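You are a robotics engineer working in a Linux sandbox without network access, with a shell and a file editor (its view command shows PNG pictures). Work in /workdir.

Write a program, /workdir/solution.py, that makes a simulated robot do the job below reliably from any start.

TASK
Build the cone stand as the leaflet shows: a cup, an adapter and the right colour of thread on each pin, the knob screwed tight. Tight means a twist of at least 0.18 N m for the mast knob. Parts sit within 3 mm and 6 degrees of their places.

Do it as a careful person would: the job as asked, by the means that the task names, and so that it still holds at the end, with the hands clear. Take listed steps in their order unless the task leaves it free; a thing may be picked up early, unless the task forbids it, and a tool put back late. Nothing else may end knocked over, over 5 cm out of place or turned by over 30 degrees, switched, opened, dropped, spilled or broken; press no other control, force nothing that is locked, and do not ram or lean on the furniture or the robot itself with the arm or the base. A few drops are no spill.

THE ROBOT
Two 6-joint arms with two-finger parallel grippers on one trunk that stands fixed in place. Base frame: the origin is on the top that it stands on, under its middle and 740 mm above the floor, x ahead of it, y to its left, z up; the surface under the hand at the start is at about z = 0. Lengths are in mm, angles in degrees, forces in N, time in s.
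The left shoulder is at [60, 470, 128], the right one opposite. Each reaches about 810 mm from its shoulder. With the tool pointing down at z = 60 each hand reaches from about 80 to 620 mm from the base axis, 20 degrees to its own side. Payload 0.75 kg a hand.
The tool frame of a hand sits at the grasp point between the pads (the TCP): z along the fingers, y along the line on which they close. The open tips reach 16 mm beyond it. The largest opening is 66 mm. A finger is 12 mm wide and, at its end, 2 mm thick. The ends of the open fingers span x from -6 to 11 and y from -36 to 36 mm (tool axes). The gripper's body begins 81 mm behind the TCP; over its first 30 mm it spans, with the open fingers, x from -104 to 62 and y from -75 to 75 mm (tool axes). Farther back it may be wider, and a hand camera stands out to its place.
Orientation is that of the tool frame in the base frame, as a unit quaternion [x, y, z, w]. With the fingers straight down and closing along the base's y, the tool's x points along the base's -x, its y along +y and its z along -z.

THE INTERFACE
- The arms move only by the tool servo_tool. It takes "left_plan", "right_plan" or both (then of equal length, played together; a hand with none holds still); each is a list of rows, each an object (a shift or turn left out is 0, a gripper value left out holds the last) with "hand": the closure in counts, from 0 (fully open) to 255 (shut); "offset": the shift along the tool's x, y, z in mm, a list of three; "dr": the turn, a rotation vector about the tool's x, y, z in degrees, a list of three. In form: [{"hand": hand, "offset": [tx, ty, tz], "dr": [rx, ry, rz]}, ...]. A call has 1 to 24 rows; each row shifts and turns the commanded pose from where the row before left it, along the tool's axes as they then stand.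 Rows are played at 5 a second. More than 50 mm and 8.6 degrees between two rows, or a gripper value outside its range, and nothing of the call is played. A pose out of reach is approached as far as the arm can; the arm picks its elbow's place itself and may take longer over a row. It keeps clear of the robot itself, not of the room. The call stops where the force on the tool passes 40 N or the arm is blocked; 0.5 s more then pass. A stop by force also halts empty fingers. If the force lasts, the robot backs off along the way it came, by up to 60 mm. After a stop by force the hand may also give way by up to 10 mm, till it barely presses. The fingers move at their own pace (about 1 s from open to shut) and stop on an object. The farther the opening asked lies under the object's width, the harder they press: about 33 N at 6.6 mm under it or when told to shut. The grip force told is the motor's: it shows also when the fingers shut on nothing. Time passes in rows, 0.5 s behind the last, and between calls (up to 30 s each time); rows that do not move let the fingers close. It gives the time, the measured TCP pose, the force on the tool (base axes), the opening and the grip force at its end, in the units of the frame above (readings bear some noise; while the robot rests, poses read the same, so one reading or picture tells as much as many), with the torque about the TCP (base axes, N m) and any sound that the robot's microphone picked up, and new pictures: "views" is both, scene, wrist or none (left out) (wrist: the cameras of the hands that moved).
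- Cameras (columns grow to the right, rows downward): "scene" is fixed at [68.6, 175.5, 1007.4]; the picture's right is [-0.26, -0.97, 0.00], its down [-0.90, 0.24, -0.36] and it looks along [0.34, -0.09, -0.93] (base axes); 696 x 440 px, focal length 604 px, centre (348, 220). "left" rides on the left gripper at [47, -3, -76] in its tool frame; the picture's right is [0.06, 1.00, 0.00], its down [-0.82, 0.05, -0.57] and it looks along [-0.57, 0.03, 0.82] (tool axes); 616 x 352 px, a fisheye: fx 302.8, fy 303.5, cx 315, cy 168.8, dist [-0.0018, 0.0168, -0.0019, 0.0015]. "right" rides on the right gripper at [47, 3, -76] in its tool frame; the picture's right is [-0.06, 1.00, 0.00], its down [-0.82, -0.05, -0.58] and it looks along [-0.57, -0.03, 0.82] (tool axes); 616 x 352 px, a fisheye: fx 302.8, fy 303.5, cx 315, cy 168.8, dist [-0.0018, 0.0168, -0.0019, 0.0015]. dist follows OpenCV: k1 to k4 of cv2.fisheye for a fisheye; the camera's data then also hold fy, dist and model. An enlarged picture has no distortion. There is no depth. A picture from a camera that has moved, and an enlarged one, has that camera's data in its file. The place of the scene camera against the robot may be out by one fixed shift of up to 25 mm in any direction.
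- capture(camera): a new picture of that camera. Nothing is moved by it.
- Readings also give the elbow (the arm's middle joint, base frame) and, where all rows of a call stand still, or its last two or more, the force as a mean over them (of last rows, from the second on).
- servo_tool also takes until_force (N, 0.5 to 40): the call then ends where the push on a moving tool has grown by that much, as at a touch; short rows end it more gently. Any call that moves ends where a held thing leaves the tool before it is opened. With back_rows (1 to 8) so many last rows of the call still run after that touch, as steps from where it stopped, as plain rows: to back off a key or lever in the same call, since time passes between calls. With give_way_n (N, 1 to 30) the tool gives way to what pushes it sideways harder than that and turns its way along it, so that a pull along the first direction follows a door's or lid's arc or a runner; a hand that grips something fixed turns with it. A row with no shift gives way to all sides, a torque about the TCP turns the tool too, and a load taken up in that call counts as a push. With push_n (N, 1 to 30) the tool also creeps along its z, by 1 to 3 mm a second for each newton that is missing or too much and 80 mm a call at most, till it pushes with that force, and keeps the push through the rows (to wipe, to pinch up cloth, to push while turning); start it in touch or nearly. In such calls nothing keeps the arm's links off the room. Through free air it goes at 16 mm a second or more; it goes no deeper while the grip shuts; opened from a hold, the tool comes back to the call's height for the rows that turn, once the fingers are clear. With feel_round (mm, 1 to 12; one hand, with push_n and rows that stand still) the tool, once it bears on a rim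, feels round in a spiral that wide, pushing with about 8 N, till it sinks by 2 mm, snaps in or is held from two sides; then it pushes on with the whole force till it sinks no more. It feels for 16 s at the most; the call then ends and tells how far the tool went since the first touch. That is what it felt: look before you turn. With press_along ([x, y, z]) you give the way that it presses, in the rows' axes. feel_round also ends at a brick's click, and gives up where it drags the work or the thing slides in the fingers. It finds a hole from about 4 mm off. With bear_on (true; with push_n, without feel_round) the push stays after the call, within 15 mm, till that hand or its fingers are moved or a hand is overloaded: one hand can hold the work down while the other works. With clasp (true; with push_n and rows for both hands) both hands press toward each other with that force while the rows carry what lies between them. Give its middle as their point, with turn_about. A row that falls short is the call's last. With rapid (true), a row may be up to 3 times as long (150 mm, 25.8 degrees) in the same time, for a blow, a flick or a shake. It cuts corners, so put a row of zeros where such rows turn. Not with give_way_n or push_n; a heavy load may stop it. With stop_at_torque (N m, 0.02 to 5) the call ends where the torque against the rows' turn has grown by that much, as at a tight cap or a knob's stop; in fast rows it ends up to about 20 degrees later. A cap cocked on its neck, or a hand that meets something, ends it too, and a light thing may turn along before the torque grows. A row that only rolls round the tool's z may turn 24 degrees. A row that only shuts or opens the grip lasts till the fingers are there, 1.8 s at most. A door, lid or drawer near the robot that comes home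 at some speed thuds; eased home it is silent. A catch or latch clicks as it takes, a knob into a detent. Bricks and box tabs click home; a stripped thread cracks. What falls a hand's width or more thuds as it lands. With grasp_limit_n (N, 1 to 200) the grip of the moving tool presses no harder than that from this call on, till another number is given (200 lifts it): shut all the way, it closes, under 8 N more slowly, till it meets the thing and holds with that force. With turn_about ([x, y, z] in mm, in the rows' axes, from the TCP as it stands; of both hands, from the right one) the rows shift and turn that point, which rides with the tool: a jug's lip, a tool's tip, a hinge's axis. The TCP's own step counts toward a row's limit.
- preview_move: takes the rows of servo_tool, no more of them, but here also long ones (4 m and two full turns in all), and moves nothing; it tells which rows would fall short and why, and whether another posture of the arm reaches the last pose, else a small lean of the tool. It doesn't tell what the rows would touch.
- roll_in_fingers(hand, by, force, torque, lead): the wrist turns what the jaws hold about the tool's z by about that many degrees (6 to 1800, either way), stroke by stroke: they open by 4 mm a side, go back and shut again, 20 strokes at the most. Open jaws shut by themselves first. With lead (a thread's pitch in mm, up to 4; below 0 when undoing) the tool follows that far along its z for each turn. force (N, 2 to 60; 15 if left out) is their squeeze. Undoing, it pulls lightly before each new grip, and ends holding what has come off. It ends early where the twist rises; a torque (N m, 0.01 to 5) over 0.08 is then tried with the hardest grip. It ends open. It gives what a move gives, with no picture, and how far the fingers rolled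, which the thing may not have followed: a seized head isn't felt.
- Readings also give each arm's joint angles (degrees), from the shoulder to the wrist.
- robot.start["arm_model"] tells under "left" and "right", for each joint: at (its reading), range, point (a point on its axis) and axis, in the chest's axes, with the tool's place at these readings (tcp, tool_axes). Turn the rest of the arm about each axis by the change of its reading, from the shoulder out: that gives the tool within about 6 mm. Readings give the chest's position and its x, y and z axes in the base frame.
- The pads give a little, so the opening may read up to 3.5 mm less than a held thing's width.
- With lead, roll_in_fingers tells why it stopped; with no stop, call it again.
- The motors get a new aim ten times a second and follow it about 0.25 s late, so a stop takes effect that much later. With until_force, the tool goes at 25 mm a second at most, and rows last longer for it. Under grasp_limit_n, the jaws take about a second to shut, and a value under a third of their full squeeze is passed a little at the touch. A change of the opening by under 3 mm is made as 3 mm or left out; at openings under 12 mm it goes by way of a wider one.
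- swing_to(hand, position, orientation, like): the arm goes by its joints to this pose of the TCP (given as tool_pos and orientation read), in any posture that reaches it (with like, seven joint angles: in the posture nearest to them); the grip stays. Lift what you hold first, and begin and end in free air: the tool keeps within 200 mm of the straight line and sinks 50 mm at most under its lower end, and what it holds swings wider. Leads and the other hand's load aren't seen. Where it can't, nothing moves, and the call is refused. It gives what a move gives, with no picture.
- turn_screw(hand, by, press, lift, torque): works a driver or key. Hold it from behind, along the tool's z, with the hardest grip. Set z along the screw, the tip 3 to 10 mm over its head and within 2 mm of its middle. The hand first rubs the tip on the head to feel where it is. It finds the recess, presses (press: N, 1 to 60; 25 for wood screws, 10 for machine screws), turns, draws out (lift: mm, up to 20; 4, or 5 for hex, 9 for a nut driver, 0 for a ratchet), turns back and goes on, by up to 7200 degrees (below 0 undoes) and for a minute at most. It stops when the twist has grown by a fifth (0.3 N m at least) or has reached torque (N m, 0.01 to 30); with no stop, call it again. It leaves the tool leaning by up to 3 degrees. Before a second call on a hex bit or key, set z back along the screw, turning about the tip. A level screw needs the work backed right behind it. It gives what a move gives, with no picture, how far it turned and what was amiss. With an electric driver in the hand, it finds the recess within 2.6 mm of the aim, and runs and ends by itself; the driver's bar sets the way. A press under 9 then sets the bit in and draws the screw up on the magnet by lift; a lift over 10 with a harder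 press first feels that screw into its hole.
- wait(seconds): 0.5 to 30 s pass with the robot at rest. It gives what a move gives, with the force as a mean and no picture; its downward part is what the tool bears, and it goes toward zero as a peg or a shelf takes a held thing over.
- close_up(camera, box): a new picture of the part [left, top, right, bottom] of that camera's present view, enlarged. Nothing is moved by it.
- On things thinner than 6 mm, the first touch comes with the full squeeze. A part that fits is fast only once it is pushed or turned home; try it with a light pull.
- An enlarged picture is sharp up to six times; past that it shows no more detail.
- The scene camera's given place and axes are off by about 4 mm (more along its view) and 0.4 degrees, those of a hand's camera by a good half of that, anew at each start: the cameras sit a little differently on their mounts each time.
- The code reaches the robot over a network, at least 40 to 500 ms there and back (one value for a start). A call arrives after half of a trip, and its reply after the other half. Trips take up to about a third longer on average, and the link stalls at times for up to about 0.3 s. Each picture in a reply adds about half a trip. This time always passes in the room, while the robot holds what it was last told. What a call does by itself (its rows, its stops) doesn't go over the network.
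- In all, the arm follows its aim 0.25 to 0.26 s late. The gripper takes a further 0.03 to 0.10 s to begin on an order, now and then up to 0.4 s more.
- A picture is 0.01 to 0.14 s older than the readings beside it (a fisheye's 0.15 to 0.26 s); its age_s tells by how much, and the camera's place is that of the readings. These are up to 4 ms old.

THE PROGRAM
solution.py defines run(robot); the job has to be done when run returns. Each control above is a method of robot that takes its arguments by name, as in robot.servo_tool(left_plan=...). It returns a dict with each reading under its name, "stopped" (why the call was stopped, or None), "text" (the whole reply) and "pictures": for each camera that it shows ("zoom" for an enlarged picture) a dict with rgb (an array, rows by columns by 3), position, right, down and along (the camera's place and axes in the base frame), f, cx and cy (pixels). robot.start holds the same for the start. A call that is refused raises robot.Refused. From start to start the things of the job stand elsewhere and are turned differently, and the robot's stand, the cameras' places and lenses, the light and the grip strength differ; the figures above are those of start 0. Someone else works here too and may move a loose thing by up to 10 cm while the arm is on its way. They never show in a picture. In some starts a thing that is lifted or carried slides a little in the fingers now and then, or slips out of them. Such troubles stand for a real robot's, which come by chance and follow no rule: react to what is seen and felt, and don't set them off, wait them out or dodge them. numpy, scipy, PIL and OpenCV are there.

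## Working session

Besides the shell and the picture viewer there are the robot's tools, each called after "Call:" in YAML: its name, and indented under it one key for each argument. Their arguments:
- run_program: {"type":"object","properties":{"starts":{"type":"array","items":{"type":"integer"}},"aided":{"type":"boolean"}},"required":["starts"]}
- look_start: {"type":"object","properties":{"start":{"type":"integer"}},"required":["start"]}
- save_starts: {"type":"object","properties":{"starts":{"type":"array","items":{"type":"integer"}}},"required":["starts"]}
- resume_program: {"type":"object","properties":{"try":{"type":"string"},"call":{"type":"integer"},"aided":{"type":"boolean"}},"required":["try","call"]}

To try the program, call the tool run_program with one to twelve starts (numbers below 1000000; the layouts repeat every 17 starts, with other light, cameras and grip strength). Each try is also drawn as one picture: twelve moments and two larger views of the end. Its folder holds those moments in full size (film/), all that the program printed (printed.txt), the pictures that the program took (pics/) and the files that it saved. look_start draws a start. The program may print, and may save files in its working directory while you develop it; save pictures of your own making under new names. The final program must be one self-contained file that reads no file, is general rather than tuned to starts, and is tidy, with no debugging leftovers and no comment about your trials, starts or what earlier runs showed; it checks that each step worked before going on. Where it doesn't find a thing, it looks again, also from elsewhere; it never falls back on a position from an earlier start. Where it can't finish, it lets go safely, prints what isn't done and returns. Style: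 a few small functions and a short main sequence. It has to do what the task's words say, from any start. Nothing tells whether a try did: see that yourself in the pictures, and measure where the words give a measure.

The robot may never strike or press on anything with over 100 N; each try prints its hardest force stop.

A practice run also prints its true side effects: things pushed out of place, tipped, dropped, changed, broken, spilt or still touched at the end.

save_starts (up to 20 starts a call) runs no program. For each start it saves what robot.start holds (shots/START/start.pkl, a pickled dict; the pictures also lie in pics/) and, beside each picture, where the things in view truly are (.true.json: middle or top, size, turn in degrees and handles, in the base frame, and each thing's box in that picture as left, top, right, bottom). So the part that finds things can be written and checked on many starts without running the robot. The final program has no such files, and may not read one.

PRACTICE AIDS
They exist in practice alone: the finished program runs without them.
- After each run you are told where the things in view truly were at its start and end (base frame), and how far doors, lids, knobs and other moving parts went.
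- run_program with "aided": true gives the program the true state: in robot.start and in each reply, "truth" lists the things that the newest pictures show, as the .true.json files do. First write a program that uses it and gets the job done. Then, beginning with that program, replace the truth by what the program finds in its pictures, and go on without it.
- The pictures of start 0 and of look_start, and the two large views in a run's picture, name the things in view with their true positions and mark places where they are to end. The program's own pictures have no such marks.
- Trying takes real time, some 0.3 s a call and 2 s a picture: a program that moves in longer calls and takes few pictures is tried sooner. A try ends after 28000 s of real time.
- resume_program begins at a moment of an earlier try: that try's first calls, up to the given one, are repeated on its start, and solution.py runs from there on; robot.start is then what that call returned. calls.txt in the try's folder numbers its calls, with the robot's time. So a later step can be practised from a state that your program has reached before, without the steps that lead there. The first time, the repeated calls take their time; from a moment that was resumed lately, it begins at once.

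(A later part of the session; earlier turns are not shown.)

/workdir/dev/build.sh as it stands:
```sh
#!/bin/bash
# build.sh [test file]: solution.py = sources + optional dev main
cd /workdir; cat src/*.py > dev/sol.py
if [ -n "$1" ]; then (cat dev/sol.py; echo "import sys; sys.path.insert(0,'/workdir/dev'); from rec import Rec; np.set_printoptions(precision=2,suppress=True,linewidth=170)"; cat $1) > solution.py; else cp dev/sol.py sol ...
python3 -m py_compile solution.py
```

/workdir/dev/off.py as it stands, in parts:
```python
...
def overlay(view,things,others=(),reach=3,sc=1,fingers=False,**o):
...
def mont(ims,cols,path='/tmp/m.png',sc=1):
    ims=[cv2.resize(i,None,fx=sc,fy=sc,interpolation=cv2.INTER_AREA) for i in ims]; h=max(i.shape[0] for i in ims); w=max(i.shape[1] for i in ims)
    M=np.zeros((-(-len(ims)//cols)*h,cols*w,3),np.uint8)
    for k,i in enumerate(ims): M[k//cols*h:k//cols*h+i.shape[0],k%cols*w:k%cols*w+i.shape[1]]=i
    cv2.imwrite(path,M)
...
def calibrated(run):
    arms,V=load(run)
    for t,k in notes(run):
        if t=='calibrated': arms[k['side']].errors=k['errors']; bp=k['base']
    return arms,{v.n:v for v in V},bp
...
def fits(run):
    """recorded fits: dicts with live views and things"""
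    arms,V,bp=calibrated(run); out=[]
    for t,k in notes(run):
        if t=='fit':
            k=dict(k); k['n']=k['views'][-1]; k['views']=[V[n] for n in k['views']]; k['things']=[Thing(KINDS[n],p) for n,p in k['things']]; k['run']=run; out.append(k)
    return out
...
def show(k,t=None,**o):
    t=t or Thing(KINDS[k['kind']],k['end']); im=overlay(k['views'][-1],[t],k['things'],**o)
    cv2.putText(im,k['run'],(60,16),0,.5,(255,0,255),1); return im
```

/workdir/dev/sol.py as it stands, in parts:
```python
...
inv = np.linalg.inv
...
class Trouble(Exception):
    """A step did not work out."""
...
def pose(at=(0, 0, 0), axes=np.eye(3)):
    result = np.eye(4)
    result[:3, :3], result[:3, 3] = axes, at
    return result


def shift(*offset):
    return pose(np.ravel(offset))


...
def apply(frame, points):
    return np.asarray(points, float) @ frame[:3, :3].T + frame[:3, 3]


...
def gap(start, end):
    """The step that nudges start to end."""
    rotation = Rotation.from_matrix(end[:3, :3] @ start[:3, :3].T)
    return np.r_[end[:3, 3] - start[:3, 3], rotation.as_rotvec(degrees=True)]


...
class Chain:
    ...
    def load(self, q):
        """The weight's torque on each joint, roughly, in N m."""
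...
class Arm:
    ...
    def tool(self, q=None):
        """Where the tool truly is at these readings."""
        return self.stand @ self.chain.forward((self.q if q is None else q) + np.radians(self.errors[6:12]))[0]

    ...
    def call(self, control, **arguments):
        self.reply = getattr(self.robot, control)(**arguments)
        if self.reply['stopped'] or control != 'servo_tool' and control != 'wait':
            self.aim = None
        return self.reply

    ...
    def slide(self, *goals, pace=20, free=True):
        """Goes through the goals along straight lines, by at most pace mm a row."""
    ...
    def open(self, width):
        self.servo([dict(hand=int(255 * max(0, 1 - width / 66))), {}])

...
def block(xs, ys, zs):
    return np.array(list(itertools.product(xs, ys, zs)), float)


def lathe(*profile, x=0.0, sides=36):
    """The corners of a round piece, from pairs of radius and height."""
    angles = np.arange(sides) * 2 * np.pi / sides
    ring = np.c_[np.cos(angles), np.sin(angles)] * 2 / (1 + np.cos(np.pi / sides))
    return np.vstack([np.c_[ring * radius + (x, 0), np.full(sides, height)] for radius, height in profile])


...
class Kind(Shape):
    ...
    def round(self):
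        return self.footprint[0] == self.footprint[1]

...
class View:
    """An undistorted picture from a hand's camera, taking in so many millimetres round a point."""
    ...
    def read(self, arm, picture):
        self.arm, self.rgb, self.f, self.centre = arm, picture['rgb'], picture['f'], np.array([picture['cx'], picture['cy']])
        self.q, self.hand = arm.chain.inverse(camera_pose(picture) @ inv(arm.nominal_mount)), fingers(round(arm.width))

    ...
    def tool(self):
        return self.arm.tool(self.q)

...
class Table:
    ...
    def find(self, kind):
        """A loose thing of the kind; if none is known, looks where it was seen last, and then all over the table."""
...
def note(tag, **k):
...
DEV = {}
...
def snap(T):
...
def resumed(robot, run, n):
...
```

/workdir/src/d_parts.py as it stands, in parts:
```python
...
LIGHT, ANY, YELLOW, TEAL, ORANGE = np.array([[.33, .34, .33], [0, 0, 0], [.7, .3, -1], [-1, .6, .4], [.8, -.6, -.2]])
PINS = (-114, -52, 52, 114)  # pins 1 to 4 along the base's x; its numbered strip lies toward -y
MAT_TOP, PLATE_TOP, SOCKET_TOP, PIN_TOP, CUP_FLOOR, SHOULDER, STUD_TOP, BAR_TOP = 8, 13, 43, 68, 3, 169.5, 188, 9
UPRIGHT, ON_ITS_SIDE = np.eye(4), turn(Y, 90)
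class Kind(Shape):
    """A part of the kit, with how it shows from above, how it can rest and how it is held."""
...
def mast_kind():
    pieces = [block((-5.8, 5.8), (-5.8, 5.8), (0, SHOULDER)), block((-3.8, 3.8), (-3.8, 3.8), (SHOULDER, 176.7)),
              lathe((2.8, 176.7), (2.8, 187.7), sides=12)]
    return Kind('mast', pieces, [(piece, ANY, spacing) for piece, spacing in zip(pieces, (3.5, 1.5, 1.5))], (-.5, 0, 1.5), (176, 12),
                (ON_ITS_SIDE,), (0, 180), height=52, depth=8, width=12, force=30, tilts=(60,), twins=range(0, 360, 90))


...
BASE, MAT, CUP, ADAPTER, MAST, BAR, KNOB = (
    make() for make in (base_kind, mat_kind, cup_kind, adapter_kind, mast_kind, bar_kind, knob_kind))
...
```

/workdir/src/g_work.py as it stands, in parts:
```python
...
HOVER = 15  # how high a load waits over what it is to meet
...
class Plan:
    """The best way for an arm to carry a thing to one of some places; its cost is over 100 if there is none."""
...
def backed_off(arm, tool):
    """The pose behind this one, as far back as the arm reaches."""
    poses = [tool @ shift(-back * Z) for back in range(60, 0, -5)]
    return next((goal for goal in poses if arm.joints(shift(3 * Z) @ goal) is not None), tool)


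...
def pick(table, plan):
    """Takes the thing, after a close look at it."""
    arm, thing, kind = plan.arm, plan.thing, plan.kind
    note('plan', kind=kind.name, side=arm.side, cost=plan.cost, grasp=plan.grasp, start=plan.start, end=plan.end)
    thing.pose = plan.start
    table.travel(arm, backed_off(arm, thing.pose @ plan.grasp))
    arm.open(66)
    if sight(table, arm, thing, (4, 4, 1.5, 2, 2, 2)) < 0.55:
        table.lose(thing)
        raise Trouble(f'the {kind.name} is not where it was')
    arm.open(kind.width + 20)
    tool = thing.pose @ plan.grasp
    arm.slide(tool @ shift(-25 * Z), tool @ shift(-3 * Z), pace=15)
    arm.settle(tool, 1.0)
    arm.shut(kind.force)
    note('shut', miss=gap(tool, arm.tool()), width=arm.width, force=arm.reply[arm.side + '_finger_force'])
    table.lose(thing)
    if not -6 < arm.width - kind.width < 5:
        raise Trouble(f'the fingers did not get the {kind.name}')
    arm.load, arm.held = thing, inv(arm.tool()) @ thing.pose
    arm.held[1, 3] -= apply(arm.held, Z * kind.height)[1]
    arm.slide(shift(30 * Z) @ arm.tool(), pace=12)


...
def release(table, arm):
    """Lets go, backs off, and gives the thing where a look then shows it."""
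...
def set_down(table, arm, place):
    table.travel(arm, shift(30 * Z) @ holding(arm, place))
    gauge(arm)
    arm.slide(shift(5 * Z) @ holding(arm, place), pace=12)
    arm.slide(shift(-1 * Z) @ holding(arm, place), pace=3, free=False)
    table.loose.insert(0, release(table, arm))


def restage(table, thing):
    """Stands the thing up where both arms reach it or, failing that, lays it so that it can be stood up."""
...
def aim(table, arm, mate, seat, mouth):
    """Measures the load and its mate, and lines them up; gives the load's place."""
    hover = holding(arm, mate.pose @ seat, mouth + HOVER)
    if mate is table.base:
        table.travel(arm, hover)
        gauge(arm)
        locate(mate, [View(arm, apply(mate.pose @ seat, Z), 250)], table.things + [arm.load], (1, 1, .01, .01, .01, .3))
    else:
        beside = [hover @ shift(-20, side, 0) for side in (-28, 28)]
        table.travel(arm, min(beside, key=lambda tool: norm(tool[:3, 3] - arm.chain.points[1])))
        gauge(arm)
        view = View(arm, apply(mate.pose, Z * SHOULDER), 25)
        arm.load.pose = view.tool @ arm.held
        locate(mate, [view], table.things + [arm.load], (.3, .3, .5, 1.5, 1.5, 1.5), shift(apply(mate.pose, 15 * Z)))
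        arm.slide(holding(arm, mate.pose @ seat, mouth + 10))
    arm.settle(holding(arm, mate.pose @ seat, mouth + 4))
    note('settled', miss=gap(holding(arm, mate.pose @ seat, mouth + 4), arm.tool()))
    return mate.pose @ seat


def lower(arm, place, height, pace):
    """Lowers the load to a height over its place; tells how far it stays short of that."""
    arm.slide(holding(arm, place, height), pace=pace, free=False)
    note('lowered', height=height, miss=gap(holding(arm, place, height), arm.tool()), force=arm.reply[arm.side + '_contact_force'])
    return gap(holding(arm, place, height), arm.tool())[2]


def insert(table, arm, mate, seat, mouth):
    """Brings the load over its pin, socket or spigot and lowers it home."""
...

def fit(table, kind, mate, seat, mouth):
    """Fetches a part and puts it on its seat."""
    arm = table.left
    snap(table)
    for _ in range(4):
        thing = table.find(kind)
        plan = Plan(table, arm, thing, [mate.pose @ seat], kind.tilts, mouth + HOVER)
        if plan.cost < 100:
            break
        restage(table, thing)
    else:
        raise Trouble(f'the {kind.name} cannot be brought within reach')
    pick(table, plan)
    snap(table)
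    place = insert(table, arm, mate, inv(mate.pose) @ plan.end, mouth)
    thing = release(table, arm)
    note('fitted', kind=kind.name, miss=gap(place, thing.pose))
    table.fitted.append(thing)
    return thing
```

View /tmp/m.png

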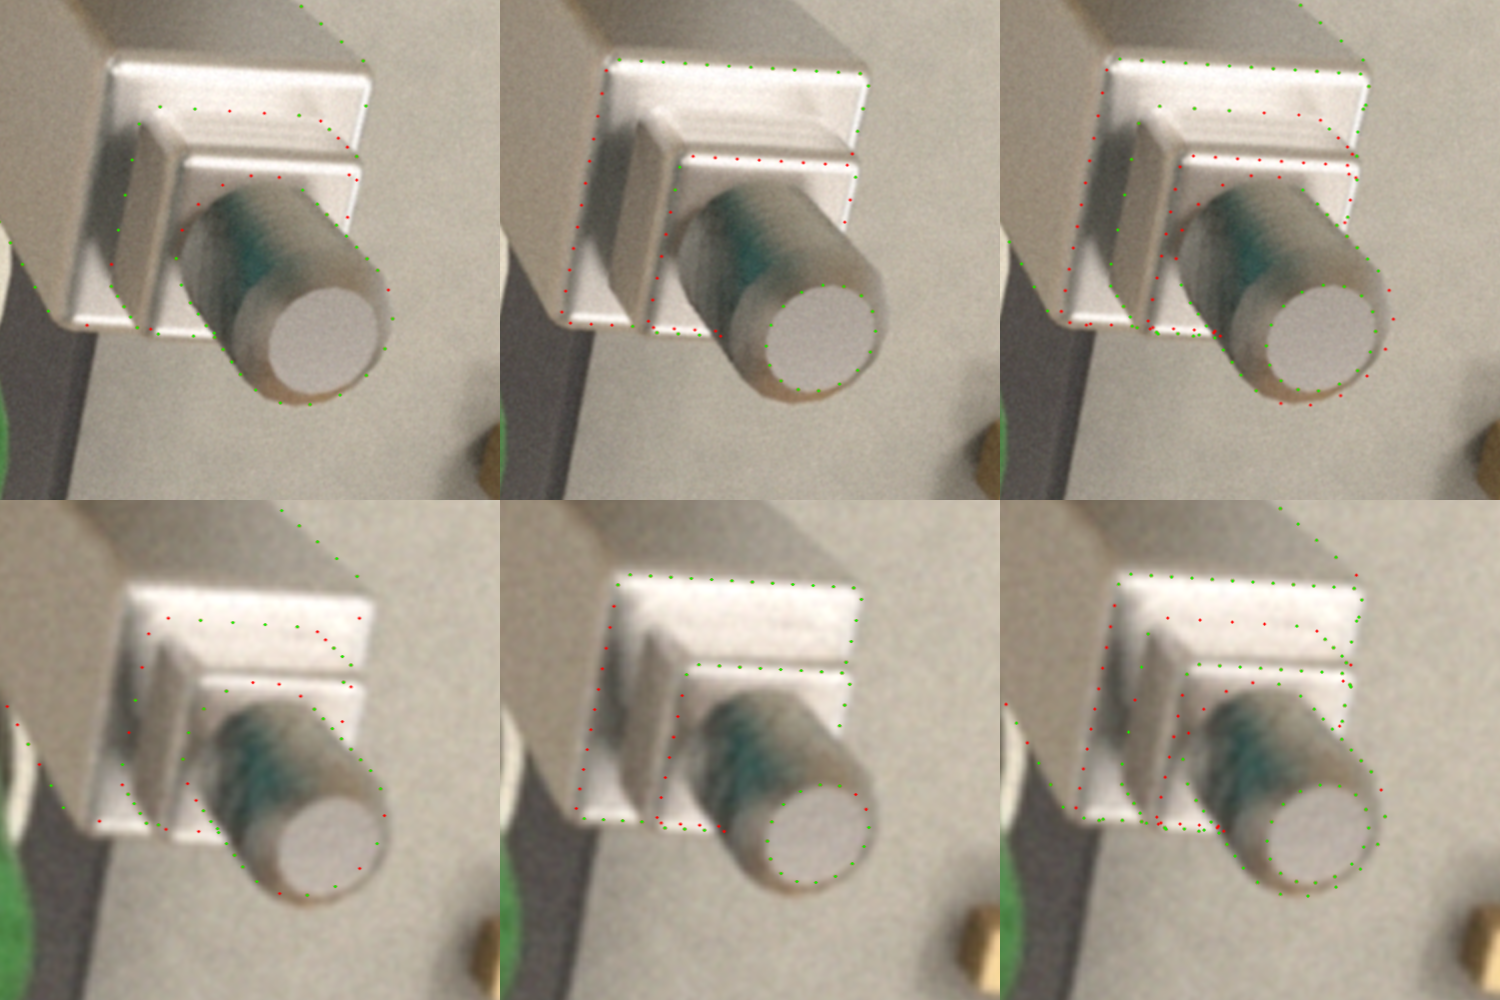

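```bash
cd /workdir; python3 - <<'E'
p='src/d_parts.py'; s=open(p).read()
s=s.replace("8, 13, 43, 68, 3, 169.5, 188, 9","8, 13, 43, 68, 3, 170, 188, 9")
a=s.index("    pieces = [block((-5.8"); b=s.index("                (ON_ITS_SIDE,), (0, 180)")
s=s[:a]+'''    pieces = [block((-5.75, 5.75), (-5.75, 5.75), (0.1, 169.75)), block((-3.75, 3.75), (-3.75, 3.75), (169.75, 176.75)),
              lathe((3, 176.75), (3, 187), (2.05, STUD_TOP), sides=16)]
    outlines = [(piece, ANY, spacing) for piece, spacing in zip(pieces, (3.5, 1.5, 1.5))]
    return Kind('mast', pieces, outlines, (-.5, 0, 1.5), (176, 12),
'''+s[b:]
open(p,'w').write(s)
p='src/g_work.py'; s=open(p).read()
s=s.replace("view = View(arm, apply(mate.pose, Z * SHOULDER), 25)","view = View(arm, apply(mate.pose, Z * SHOULDER), 40)")
s=s.replace("(.3, .3, .5, 1.5, 1.5, 1.5), shift(apply(mate.pose, 15 * Z)))","(1.5, 1.5, .5, .2, .2, 1.5), shift(apply(mate.pose, SHOULDER * Z)))")
s=s.replace("""    arm.load, arm.held = thing, inv(arm.tool()) @ thing.pose
""","""    arm.load, arm.held, arm.origin = thing, inv(arm.tool()) @ thing.pose, thing.pose
""")
a=s.index("def fit(")
s=s[:a]+'''def fetch(table, kind, place, rise):
    """Gets a part into the left hand, so held that it can go to the place; gives that place as the hand needs it turned."""
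    for _ in range(4):
        thing = table.find(kind)
        plan = Plan(table, table.left, thing, [place], kind.tilts, rise)
        if plan.cost < 100:
            pick(table, plan)
            return plan.end
        restage(table, thing)
    raise Trouble(f'the {kind.name} cannot be brought within reach')


def recover(table):
    """Frees the working hand: a load goes back to where it was taken from."""
    arm = table.working
    arm.call('wait', seconds=1)
    if arm.load and arm.width > 5:
        set_down(table, arm, arm.origin)
        return
    if arm.load:
        table.last_seen, arm.load = apply(arm.tool() @ arm.held, arm.load.shape.middle), None
    arm.open(arm.width + 10)
    arm.slide(backed_off(arm, arm.tool()), free=False)


def fit(table, kind, mate, seat, mouth):
    """Fetches a part and puts it on its seat."""
    arm = table.left
    snap(table)
    seat = inv(mate.pose) @ fetch(table, kind, mate.pose @ seat, mouth + HOVER)
    snap(table)
    place = insert(table, arm, mate, seat, mouth)
    thing = release(table, arm)
    note('fitted', kind=kind.name, miss=gap(place, thing.pose))
    table.fitted.append(thing)
    return thing


def persist(table, action, *arguments):
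    for attempt in range(6):
        try:
            if attempt:
                recover(table)
            return action(table, *arguments)
        except Trouble as trouble:
            note('TROUBLE', what=str(trouble))
            last = trouble
    raise last
'''
open(p,'w').write(s)
E
cat > dev/x5.py <<'E'
def run(robot):
    robot=DEV['rec']=Rec(robot); T=resumed(robot,'012_start0',384); mast=T.fitted[-1]
    mast.pose=T.base.pose@shift(0,0,PLATE_TOP)
    bar=persist(T,fit,BAR,mast,shift(0,0,SHOULDER),STUD_TOP-SHOULDER)
    snap(T)
    arm=T.left; seat=shift(0,0,SHOULDER+BAR_TOP); mouth=STUD_TOP-SHOULDER-BAR_TOP
    place=persist(T,lambda T: aim(T,arm,mast,inv(mast.pose)@fetch(T,KNOB,mast.pose@seat,mouth+HOVER),mouth))
    snap(T)
    lower(arm,place,mouth-5,2)
    snap(T)
    View(arm,apply(place,Z*10),40)
    for i in range(4):
        r=arm.call('roll_in_fingers',hand='left',by=1800,force=15,torque=0.25,lead=1.0)
        print(r['text'][:700]); note('rolled',z=(inv(place)@arm.tool())[:3,3],w=arm.width,keys=list(r))
        View(arm,apply(place,Z*10),40)
        if r['stopped']: break
E
dev/build.sh dev/x5.py
```

```text
(no output)
```

Call:
resume_program:
  try: "012_start0"
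  call: 384

```text
start 0: the program ran to its end; ended at 918 s after 94 calls; force stops 0; side effects: none; picture: runs/014_start0/film.png
truly, at the start (base frame, mm): cone stand base middle [377.0, 150.0, 42.0], turned -90.0 degrees; spool cup middle [487.0, 355.0, 14.0], turned 90.0 degrees; cone adapter middle [322.0, 360.0, 26.0], turned 90.0 degrees; red embroidery cone middle [495.0, -225.0, 17.0], turned 168.0 degrees; spool cup middle [405.0, 355.0, 14.0], turned 90.0 degrees; cone adapter middle [254.0, 360.0, 26.0], turned 90.0 degrees; yellow embroidery cone middle [434.0, -40.0, 41.0], turned -78.0 degrees; spool cup middle [487.0, 435.0, 14.0], turned 90.0 degrees; cone adapter middle [322.0, 430.0, 26.0], turned 90.0 degrees; green embroidery cone middle [369.0, -119.0, 41.0], turned -89.0 degrees; spool cup middle [405.0, 435.0, 14.0], turned 90.0 degrees; cone adapter middle [254.0, 430.0, 26.0], turned 90.0 degrees; blue embroidery cone middle [367.0, -55.0, 41.0], turned 90.0 degrees; square mast middle [267.0, 146.0, 24.0], turned 127.0 degrees; thread guide bar middle [487.0, 150.0, 23.0], turned -90.0 degrees; mast knob middle [297.0, -79.0, 16.0], turned 25.0 degrees
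truly, at the end (base frame, mm): cone stand base middle [377.0, 150.0, 42.0], turned -90.0 degrees; spool cup middle [378.0, 202.0, 27.0], turned 1.0 degrees; cone adapter middle [378.0, 202.0, 42.0], turned 91.0 degrees; red embroidery cone middle [378.0, 263.0, 57.0], turned -86.0 degrees; spool cup middle [378.0, 264.0, 27.0], turned 9.0 degrees; yellow embroidery cone middle [379.0, 201.0, 57.0], turned -31.0 degrees; spool cup middle [378.0, 98.0, 27.0], turned -30.0 degrees; green embroidery cone middle [378.0, 97.0, 57.0], turned -61.0 degrees; spool cup middle [377.0, 37.0, 27.0], turned -45.0 degrees; cone adapter middle [378.0, 98.0, 42.0], turned 50.0 degrees; blue embroidery cone middle [378.0, 35.0, 57.0], turned 86.0 degrees; square mast middle [377.0, 150.0, 115.0], turned 0.0 degrees; thread guide bar middle [377.0, 150.0, 196.0], turned -91.0 degrees; mast knob middle [325.0, 212.0, 21.0], turned 72.0 degrees; cone stand parts board middle [372.0, 150.0, 9.0], turned -90.0 degrees; cone stand leaflet middle [642.0, 150.0, 133.0], turned -90.0 degrees
time: 917.8
left_tool_pos: [376.9, 149.2, 228.6]
left_orientation: [0.153, 0.988, -0.01, -0.014]
left_contact_force: [0.1, -0.2, 0.4]
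left_mean force: [0.63, -0.45, 0.51]
left_ft_torque: [0.01, 0.03, -0.02]
left_grip_width: 0.0
left_finger_force: 10.6
left_joint angles: [44.5, 19.3, 0.0, 63.7, 1.9, 97.6, 27.1]
left_elbow: [171.0, 361.1, 392.1]
right_tool_pos: [228.3, -424.3, 249.2]
right_orientation: [-0.179, 0.984, -0.003, -0.004]
right_contact_force: [0.8, 0.0, -0.3]
right_mean force: [-0.06, -0.18, 0.17]
right_ft_torque: [-0.01, 0.0, 0.0]
right_grip_width: 66.0
right_finger_force: 0.0
right_joint angles: [15.5, -34.5, 0.0, 116.9, -0.2, 98.2, -5.2]
right_elbow: [-56.9, -502.1, 409.2]
chest
```

```bash
cd /workdir; grep -v -E "calibrated|snap" runs/014*/log.txt | cut -c1-190; cat runs/014*/printed.txt | cut -c1-800
```

```text
384 plan kind=bar side=left cost=4.97 grasp=[ -0.    0.   12.5   0.  180.    0. ] start=[492.39 157.96  18.61  -0.72   0.77 -89.28] end=[381.37 156.29 191.    -0.     0.   -89.61]
389   fit sight bar score=0.95 tries=2 moved=[ 0.03 -0.08  0.05  0.25 -0.1   0.02]
400 shut miss=[-1.3   1.31 -2.9   0.4   0.24 -0.23] width=21.20 force=33.20
403   fit gauge bar score=0.83 tries=2 moved=[ 0.31 -0.61  0.39 -0.52 -0.12  0.14]
404   fit aim mast score=0.83 tries=2 moved=[ 2.04  0.1  -0.11  0.05 -0.07 -0.23]
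408 settled miss=[ 0.06 -0.22  1.31 -0.3  -0.22  0.07]
409 lowered height=9 miss=[ 0.48  0.08 -1.09  0.12  0.03 -0.23] force=[ 1.8 -2.4  0.7]
410 lowered height=-1 miss=[-0.83  0.91  8.32 -0.76 -0.73  0.2 ] force=[-1.6  1.3  5.7]
413   fit gauge bar score=0.81 tries=2 moved=[ 0.    0.   -0.03 -0.11  0.03  0.02]
414   fit aim mast score=0.79 tries=10 moved=[-0.17 -0.41 -0.1  -0.03 -0.01 -0.13]
422 settled miss=[ 0.24  0.18 -0.67  0.09  0.02 -0.23]
423 lowered height=9 miss=[ 0.78 -0.21 -0.67 -0.14 -0.24  0.04] force=[ 2.8 -1.4  1.1]
424 lowered height=-1 miss=[ 0.36  0.01  8.35 -0.78 -0.9   0.07] force=[ 1.5 -0.8  6.7]
427   fit gauge bar score=0.85 tries=2 moved=[-0.01  0.04  1.69  0.1   0.35  0.16]
428   fit aim mast score=0.80 tries=2 moved=[ 0.19  0.05 -0.07  0.02 -0.04  0.01]
431 settled miss=[ 0.35  0.13 -0.89  0.01 -0.09  0.08]
432 lowered height=9 miss=[-0.72  0.51  1.58 -0.06 -0.01 -0.11] force=[-1.6  0.4 -2. ]
433 lowered height=-1 miss=[-0.49  0.58  1.68  0.02  0.06  0.04] force=[ 0.  -0.6  0.4]
437   fit sight bar score=0.91 tries=2 moved=[ 0.94 -0.5   0.59  0.29  0.11 -0.02]
437 fitted kind=bar miss=[0.45 0.08 1.27 0.31 0.18 0.03]
437 plan kind=knob side=right cost=5.07 grasp=[ -0.   0.  20.   0. 180.   0.] start=[305.6 -74.    8.    0.    0.   30. ] end=[170.   0.   0.   0.   0.  75.]
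442   fit sight knob score=0.81 tries=2 moved=[-0.05  1.1  -0.57 -0.41 -0.79 -0.05]
447 shut miss=[ 0.69  0.15  0.15  0.18 -0.03 -0.12] width=24.20 force=18.00
450   fit gauge knob score=0.74 tries=10 moved=[-0.05  1.47 -0.62 -0.16 -0.49  0.08]
456   fit sight knob score=0.78 tries=10 moved=[ 1.   -0.4  -0.74 -0.15 -0.83  0.12]
456 plan kind=knob side=left cost=4.87 grasp=[ -0.   0.  20.   0. 180.   0.] start=[171.58   0.39  -0.37   0.12  -1.01  -0.06] end=[383.04 155.92 199.72   0.13  -0.07 -89.97]
460   fit sight knob score=0.84 tries=2 moved=[ 1.43 -1.07  0.7   0.41  0.09  0.07]
466 shut miss=[-0.95  0.34 -0.33  0.17  0.15  0.04] width=24.40 force=18.30
470   fit gauge knob score=0.74 tries=10 moved=[ 0.58 -0.61 -0.77  0.16 -0.35  0.05]
471   fit aim mast score=0.85 tries=2 moved=[ 0.1  -0.13  0.05 -0.03  0.05 -0.01]
474 settled miss=[ 0.4  -0.25  0.81 -0.38 -0.28 -0.09]
475 lowered height=4 miss=[ 1.29 -1.6   5.73 -0.94 -0.87 -0.08] force=[ 3.3 -3.7  7.1]
477   [roll_in_fingers stopped: the grip shut on nothing]
477 rolled z=[ 1.7   1.01 27.75] w=0.00 keys=['stopped' 'text' 'time' 'left_tool_pos' 'left_orientation' 'left_contact_force' 'left_mean force' 'left_ft_torque' 'left_grip_width' 'left_finge
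 'right_tool_pos' 'right_orientation' 'right_contact_force' 'right_mean force' 'right_ft_torque' 'right_grip_width' 'right_finger_force' 'right_joint angles' 'right_elbow' 'chest position'
 'chest axes' 'heard' 'fingers rolled' 'strokes' 'pictures' 'wall' 'cpu' 'n']
time: 917.8
left_tool_pos: [376.9, 149.2, 228.6]
left_orientation: [0.153, 0.988, -0.01, -0.014]
left_contact_force: [0.1, -0.2, 0.4]
left_mean force: [0.63, -0.45, 0.51]
left_ft_torque: [0.01, 0.03, -0.02]
left_grip_width: 0.0
left_finger_force: 10.6
left_joint angles: [44.5, 19.3, 0.0, 63.7, 1.9, 97.6, 27.1]
left_elbow: [171.0, 361.1, 392.1]
right_tool_pos: [228.3, -424.3, 249.2]
right_orientation: [-0.179, 0.984, -0.003, -0.004]
right_contact_force: [0.8, 0.0, -0.3]
right_mean force: [-0.06, -0.18, 0.17]
right_ft_torque: [-0.01, 0.0, 0.0]
right_grip_width: 66.0
right_finger_force: 0.0
right_joint angles: [15.5, -34.5, 0.0, 116.9, -0.2, 98.2, -5.2]
right_elbow: [-56.9, -502.1, 409.2]
chest
```

```bash
cd /workdir/dev; python3 - <<'E'
from off import *
L=read('/workdir/runs/014_start0/rec.pkl')
for n,k,r in L:
    if n=='roll_in_fingers': print(r['text'][700:])
print('wall',[(n[:4],round(r['wall'],1)) for n,k,r in L[1:] if r][:60], 'cpu',L[-1][2] and L[-1][2]['cpu'])
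arms,V,bp=calibrated('014_start0'); F=fits('014_start0')
ims=[show(k) for k in F if k['n'] in (404,470,471)]+[overlay(V[n],[]) for n in (476,478)]+[cv2.imread('/workdir/runs/014_start0/film.png')[600:,:616]]
mont(ims,3,sc=.8)
E
```

```text
 position: [-0.1, -0.0, 128.1]
chest axes: [[1.0, 0.0, 0.0], [0.0, 1.0, 0.0], [0.0, 0.0, 1.0]]
heard: thud
fingers rolled: 110.0
strokes: 2
stopped: the grip shut on nothing
wall [('swin', 1.6), ('serv', 5.1), ('serv', 4.1), ('serv', 0.9), ('clos', 0.8), ('serv', 1.1), ('serv', 2.7), ('serv', 1.4), ('serv', 1.4), ('serv', 1.4), ('serv', 1.4), ('serv', 1.9), ('serv', 2.1), ('serv', 1.3), ('serv', 1.5), ('serv', 5.9), ('serv', 4.3), ('serv', 8.4), ('clos', 1.2), ('clos', 1.0), ('serv', 3.2), ('serv', 2.6), ('serv', 2.1), ('serv', 2.2), ('serv', 6.4), ('serv', 8.4), ('serv', 7.9), ('serv', 5.0), ('clos', 1.0), ('clos', 1.0), ('serv', 3.7), ('serv', 3.0), ('serv', 2.1), ('serv', 1.6), ('serv', 1.5), ('serv', 1.7), ('serv', 1.9), ('serv', 1.8), ('serv', 3.3), ('serv', 9.3), ('serv', 5.9), ('serv', 3.9), ('clos', 0.9), ('clos', 0.9), ('serv', 2.9), ('serv', 2.6), ('serv', 1.7), ('serv', 2.8), ('serv', 6.9), ('serv', 3.5), ('serv', 1.7), ('serv', 1.0), ('clos', 0.8), ('serv', 3.3), ('swin', 0.6), ('serv', 3.4), ('serv', 0.9), ('clos', 0.7), ('serv', 1.4), ('serv', 2.3)] cpu 5.216506883
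```

View /tmp/m.png

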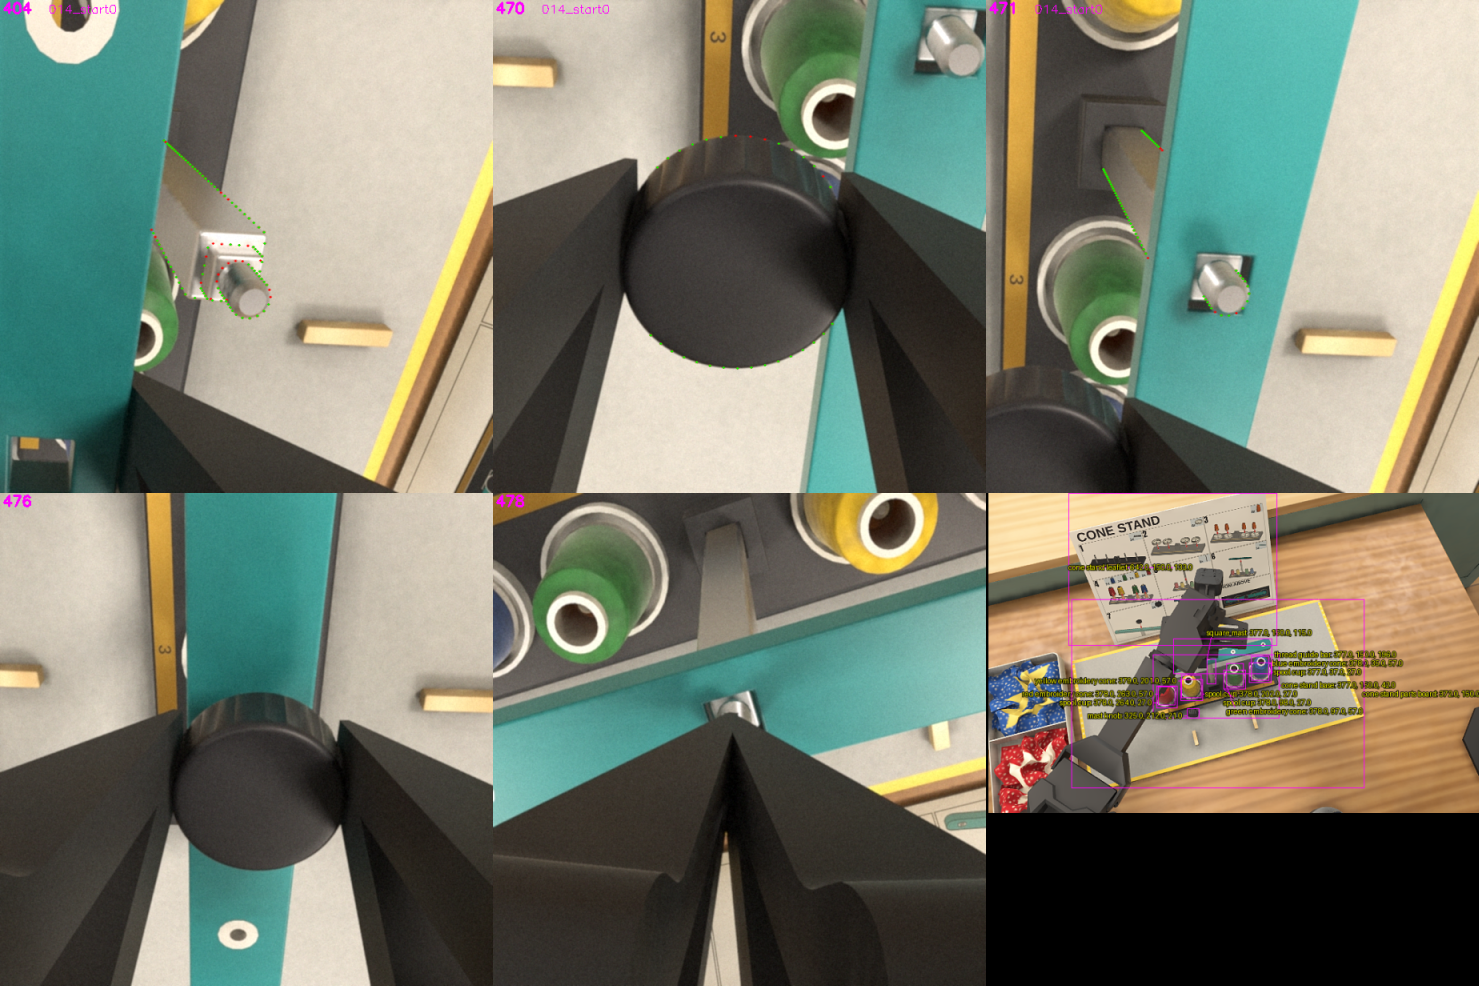

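```bash
cd /workdir && ls && ls src dev runs && wc -l src/*.py && cat src/a_geom.py src/b_arm.py
```

```text
__pycache__
dev
pics
runs
shots
solution.py
src
start0
dev:
__pycache__
build.sh
d_parts_dims.py
geo.py
gt.py
gt004.pkl
kin.py
mk.py
mont.py
off.py
rec.py
replay.py
sf.py
sol.py
t1.py
t10.py
t11.py
t12.py
t13.py
t14.py
t15.py
t16.py
t2.py
t3.py
t4.py
t5.py
t6.py
t7.py
t8.py
t9.py
tab.py
x1.py
x2.py
x3.py
x4.py
x5.py

runs:
002_start10
003_start0
004_start0
005_start0
006_start13
006_start8
007_start0
008_start0
009_start0
009_start12
009_start14
010_start0
010_start15
010_start6
011_start0
012_start0
013_start0
014_start0

src:
a_geom.py
b_arm.py
c_shapes.py
d_parts.py
e_vision.py
f_cell.py
g_work.py
z_dev.py
   68 src/a_geom.py
  201 src/b_arm.py
   97 src/c_shapes.py
  102 src/d_parts.py
  157 src/e_vision.py
  195 src/f_cell.py
  216 src/g_work.py
   41 src/z_dev.py
 1077 total
"""Builds the cone stand: cups, adapters, thread cones, mast, guide bar and knob, in the leaflet's order.

Lengths are in mm, poses are 4x4 matrices in the base frame, angles are in degrees unless they are joint angles.
"""
import functools
import itertools

import cv2
import numpy as np
from scipy.spatial import ConvexHull
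from scipy.spatial.transform import Rotation

X, Y, Z = np.eye(3)
inv = np.linalg.inv
norm = np.linalg.norm


class Trouble(Exception):
    """A step did not work out."""


# ---------------------------------------------------------------- poses

def pose(at=(0, 0, 0), axes=np.eye(3)):
    result = np.eye(4)
    result[:3, :3], result[:3, 3] = axes, at
    return result


def shift(*offset):
    return pose(np.ravel(offset))


def turn(axis, degrees):
    return pose(axes=cv2.Rodrigues(np.asarray(axis, float) * np.radians(degrees))[0])


def apply(frame, points):
    return np.asarray(points, float) @ frame[:3, :3].T + frame[:3, 3]


def nudged(frame, step):
    """The frame shifted by step[:3] and turned about its own origin by the rotation vector step[3:]."""
    return pose(frame[:3, 3] + step[:3], turn(step[3:], 1)[:3, :3] @ frame[:3, :3])


def gap(start, end):
    """The step that nudges start to end."""
    rotation = Rotation.from_matrix(end[:3, :3] @ start[:3, :3].T)
    return np.r_[end[:3, 3] - start[:3, 3], rotation.as_rotvec(degrees=True)]


def unit(vectors):
    return vectors / (norm(vectors, axis=-1, keepdims=True) + 1e-12)


def heading(vector):
    return np.degrees(np.arctan2(vector[1], vector[0]))


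def angle_about(axis, start, end):
    return np.arctan2(np.linalg.det([axis, start, end]), start @ end - (start @ axis) * (end @ axis))


def hand_down(yaw, tilt=0.0):
    """Fingers down and the camera looking toward yaw; tilt swings the fingers that way too."""
    return turn(Z, yaw) @ turn(Y, 180 - tilt)


# ---------------------------------------------------------------- arms

class Chain:
    """Kinematics of one arm, in the terms of its own readings."""
    JOINTS = [0, 1, 3, 4, 5, 6]

    def __init__(self, start, side):
        model = start['arm_model'][side]
        chest = pose(start['chest position'], np.transpose(start['chest axes']))
        self.at = np.radians(model['at'])[self.JOINTS]
        self.low, self.high = np.radians(model['range'])[self.JOINTS].T
        self.points = apply(chest, model['point'])[self.JOINTS]
        self.axes = unit(np.array(model['axis'])[self.JOINTS] @ chest[:3, :3].T)
        self.tool = chest @ pose(model['tcp'], Rotation.from_matrix(np.transpose(model['tool_axes'])).as_matrix())

    def forward(self, q):
        """The tool's pose, and the joints' places and axes."""
        frame, points, axes = np.eye(4), [], []
        for point, axis, angle in zip(self.points, self.axes, q - self.at):
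            points.append(apply(frame, point))
            axes.append(frame[:3, :3] @ axis)
            rotation = cv2.Rodrigues(axis * angle)[0]
            frame = frame @ pose(point - rotation @ point, rotation)
        return frame @ self.tool, np.array(points), np.array(axes)

    def inverse(self, goal):
        """Joint angles with the elbow up and the wrist bent down, or None out of reach."""
        a, shoulder = self.axes, self.points[1]
        upper, fore = self.points[2] - shoulder, self.points[4] - self.points[2]
        motion = goal @ inv(self.tool)
        wrist = apply(motion, self.points[4]) - shoulder
        cosine = (wrist @ wrist - upper @ upper - fore @ fore) / (2 * norm(upper) * norm(fore))
        if abs(cosine) > 1:
            return None
        d, bend = np.zeros(6), angle_about(a[2], upper, fore)
        spin = lambda j: cv2.Rodrigues(a[j] * d[j])[0]
        d[0] = angle_about(a[0], upper + fore, wrist)
        d[2] = np.sign(bend) * np.arccos(cosine) - bend
        d[1] = angle_about(a[1], upper + spin(2) @ fore, spin(0).T @ wrist)
        rest = (spin(0) @ spin(1) @ spin(2)).T @ motion[:3, :3]
        bend = angle_about(a[4], a[3], a[5])
        d[4] = np.sign(bend) * np.arccos(np.clip(a[3] @ rest @ a[5], -1, 1)) - bend
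        d[3] = angle_about(a[3], spin(4) @ a[5], rest @ a[5])
        d[5] = angle_about(a[5], a[4], (spin(3) @ spin(4)).T @ rest @ a[4])
        return (self.at + d + np.pi) % (2 * np.pi) - np.pi

    def load(self, q):
        """The weight's torque on each joint, roughly, in N m."""
        tool, points, axes = self.forward(q)
        knots = np.array([points[1], points[2], points[4], tool[:3, 3]])
        weights = np.array([[1, 1, 1], [1, 1, 1], [0, 1, 1], [0, 0, 1], [0, 0, 1], [0, 0, 0]]) * [0.0128, 0.0128, 0.0088]
        levers = weights @ (knots[1:] + knots[:-1]) / 2 - weights.sum(1)[:, None] * points
        return (np.cross(Z, levers) * axes).sum(1)


class Arm:
    """Moves one arm to true poses, allowing for its calibration, its sag and its joints' friction."""

    def __init__(self, robot, side):
        self.robot, self.side, self.chain = robot, side, Chain(robot.start, side)
        self.errors = np.zeros(18)  # the stand's place, the joints' zeros, the camera's place
        self.reply = robot.start
        self.nominal_mount = inv(self.read_pose()) @ camera_pose(robot.start['pictures'][side])
        self.aim = None  # the commanded pose, while it is known
        self.load = self.held = None  # the thing in the fingers, and its pose in the tool frame
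        # Each joint rests behind its aim by: a constant + a share of its load + friction against its last motion.
        self.lag = np.array([[0, 0, .27], [0, -.125, .62], [0, -.135, .55], [0, -.3, .2], [0, -.3, .2], [0, 0, .35]])
        self.lag_cov = np.array([np.diag([.01, share ** 2, .01]) for share in (0, .03, .03, .3, .3, 0)])

    def read_pose(self):
        reply, side = self.reply, self.side
        return pose(reply[side + '_tool_pos'], Rotation.from_quat(reply[side + '_orientation']).as_matrix())

    @property
    def q(self):
        return self.chain.inverse(self.read_pose())

    @property
    def width(self):
        return self.reply[self.side + '_grip_width']

    @property
    def stand(self):
        foot = shift(self.chain.points[1])
        return nudged(foot, self.errors[:6]) @ inv(foot)

    @property
    def mount(self):
        return nudged(self.nominal_mount, self.errors[12:])

    def tool(self, q=None):
        """Where the tool truly is at these readings."""
        return self.stand @ self.chain.forward((self.q if q is None else q) + np.radians(self.errors[6:12]))[0]

    def joints(self, goal):
        """The readings at which the tool truly is at the goal, or None if that is beyond a comfortable reach."""
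        q = self.chain.inverse(inv(self.stand) @ goal)
        if q is None:
            return None
        q -= np.radians(self.errors[6:12])
        low = np.maximum(self.chain.low + 0.06, np.radians([-180, -180, 19, -180, 12, -180]))
        return q if (q > low).all() and (q < self.chain.high - 0.06).all() else None

    def call(self, control, **arguments):
        self.reply = getattr(self.robot, control)(**arguments)
        if self.reply['stopped'] or control != 'servo_tool' and control != 'wait':
            self.aim = None
        return self.reply

    def servo(self, rows, **options):
        return self.call('servo_tool', **{self.side + '_plan': rows}, **options)

    def aim_for(self, q, ways):
        lag = (self.lag * np.c_[np.ones(6), self.chain.load(q), ways]).sum(1)
        return self.chain.forward(q + np.radians(lag))[0]

    def take_aim(self):
        """Makes the commanded pose known, by commanding the one that holds the arm where it is."""
        aim = self.aim_for(self.q, np.zeros(6))
        self.call('swing_to', hand=self.side, position=aim[:3, 3].tolist(), like=self.reply[self.side + '_joint angles'],
                  orientation=Rotation.from_matrix(aim[:3, :3]).as_quat().tolist())
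        self.aim = aim

    def play(self, aims):
        """Sends the aims as rows."""
        for first in range(0, len(aims), 24):
            rows = []
            for aim in aims[first:first + 24]:
                step, self.aim = gap(np.eye(4), inv(self.aim) @ aim), aim
                rows.append(dict(offset=step[:3].tolist(), dr=step[3:].tolist()))
            if self.servo(rows)['stopped']:
                raise Trouble('a move was stopped: ' + self.reply['stopped'])

    def follow(self, path, free=True):
        """Runs along joint positions, one a row, then eases off the friction so that the arm stays put."""
        if self.aim is None:
            self.take_aim()
        start, ways, aims = self.q, np.zeros(6), []
        last = start.copy()
        for q in path:
            moving = abs(q - last) > np.radians(0.03)
            ways[moving], last[moving] = np.sign(q - last)[moving], q[moving]
            aims.append(self.aim_for(q, ways))
        self.play(aims + aims[-1:] * 2 + [self.aim_for(path[-1], np.zeros(6))])
        if free:
            self.learn_lag(path[-1], ways, abs(self.q - start) > np.radians(0.5))

    def learn_lag(self, wanted, ways, moved):
        missing = np.degrees(wanted - self.q)
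        for j, terms in enumerate(np.c_[np.ones(6), self.chain.load(wanted), ways]):
            if moved[j] and abs(missing[j]) < 1:
                cov = self.lag_cov[j] + np.diag([4e-4, 0, 1e-4])
                gain = cov @ terms / (terms @ cov @ terms + 0.02)
                self.lag[j] += gain * missing[j]
                self.lag_cov[j] = cov - np.outer(gain, terms @ cov)

    def route(self, *stations):
        """Rows of joint positions along straight lines in the joints."""
        path = []
        for start, end in zip(stations, stations[1:]):
            fine = [self.chain.forward(q)[0] for q in np.linspace(start, end, 9)]
            rows = 8 * max(max(norm(step[:3]) / 36, norm(step[3:]) / 6.5) for step in map(gap, fine, fine[1:]))
            path += [start + (end - start) * share for share in ramp(rows)]
        return path

    def slide(self, *goals, pace=20, free=True):
        """Goes through the goals along straight lines, by at most pace mm a row."""
        path = []
        for start, goal in zip((self.tool(), *goals), goals):
            step = gap(start, goal)
            path += [self.joints(nudged(start, step * share)) for share in ramp(max(norm(step[:3]) / pace, norm(step[3:]) / 4))]
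        if any(q is None for q in path):
            raise Trouble('a pose is out of reach')
        self.follow(path, free)

    def settle(self, goal, within=0.5):
        """Goes to the goal again and again, till the tool rests that near to it sideways."""
        for _ in range(8):
            miss = gap(self.tool(), goal)
            if norm(miss[:2]) < within and abs(miss[2]) < 2 and norm(miss[3:]) < 0.5:
                break
            self.slide(goal, pace=10)

    def open(self, width):
        self.servo([dict(hand=int(255 * max(0, 1 - width / 66))), {}])

    def shut(self, force):
        self.servo([dict(hand=255), {}, {}], grasp_limit_n=force)


def ramp(rows):
    """Shares of a move, at most 1/rows apart, that start and end gently."""
    steps = np.r_[0.5, np.ones(max(0, int(np.ceil(rows - 1.3)))), 0.55, 0.25] if rows > 0.4 else np.ones(1)
    return np.cumsum(steps) / steps.sum()


def camera_pose(picture):
    axes = np.transpose([picture['right'], picture['down'], picture['along']])
    return pose(picture['position'], Rotation.from_matrix(axes).as_matrix())
```

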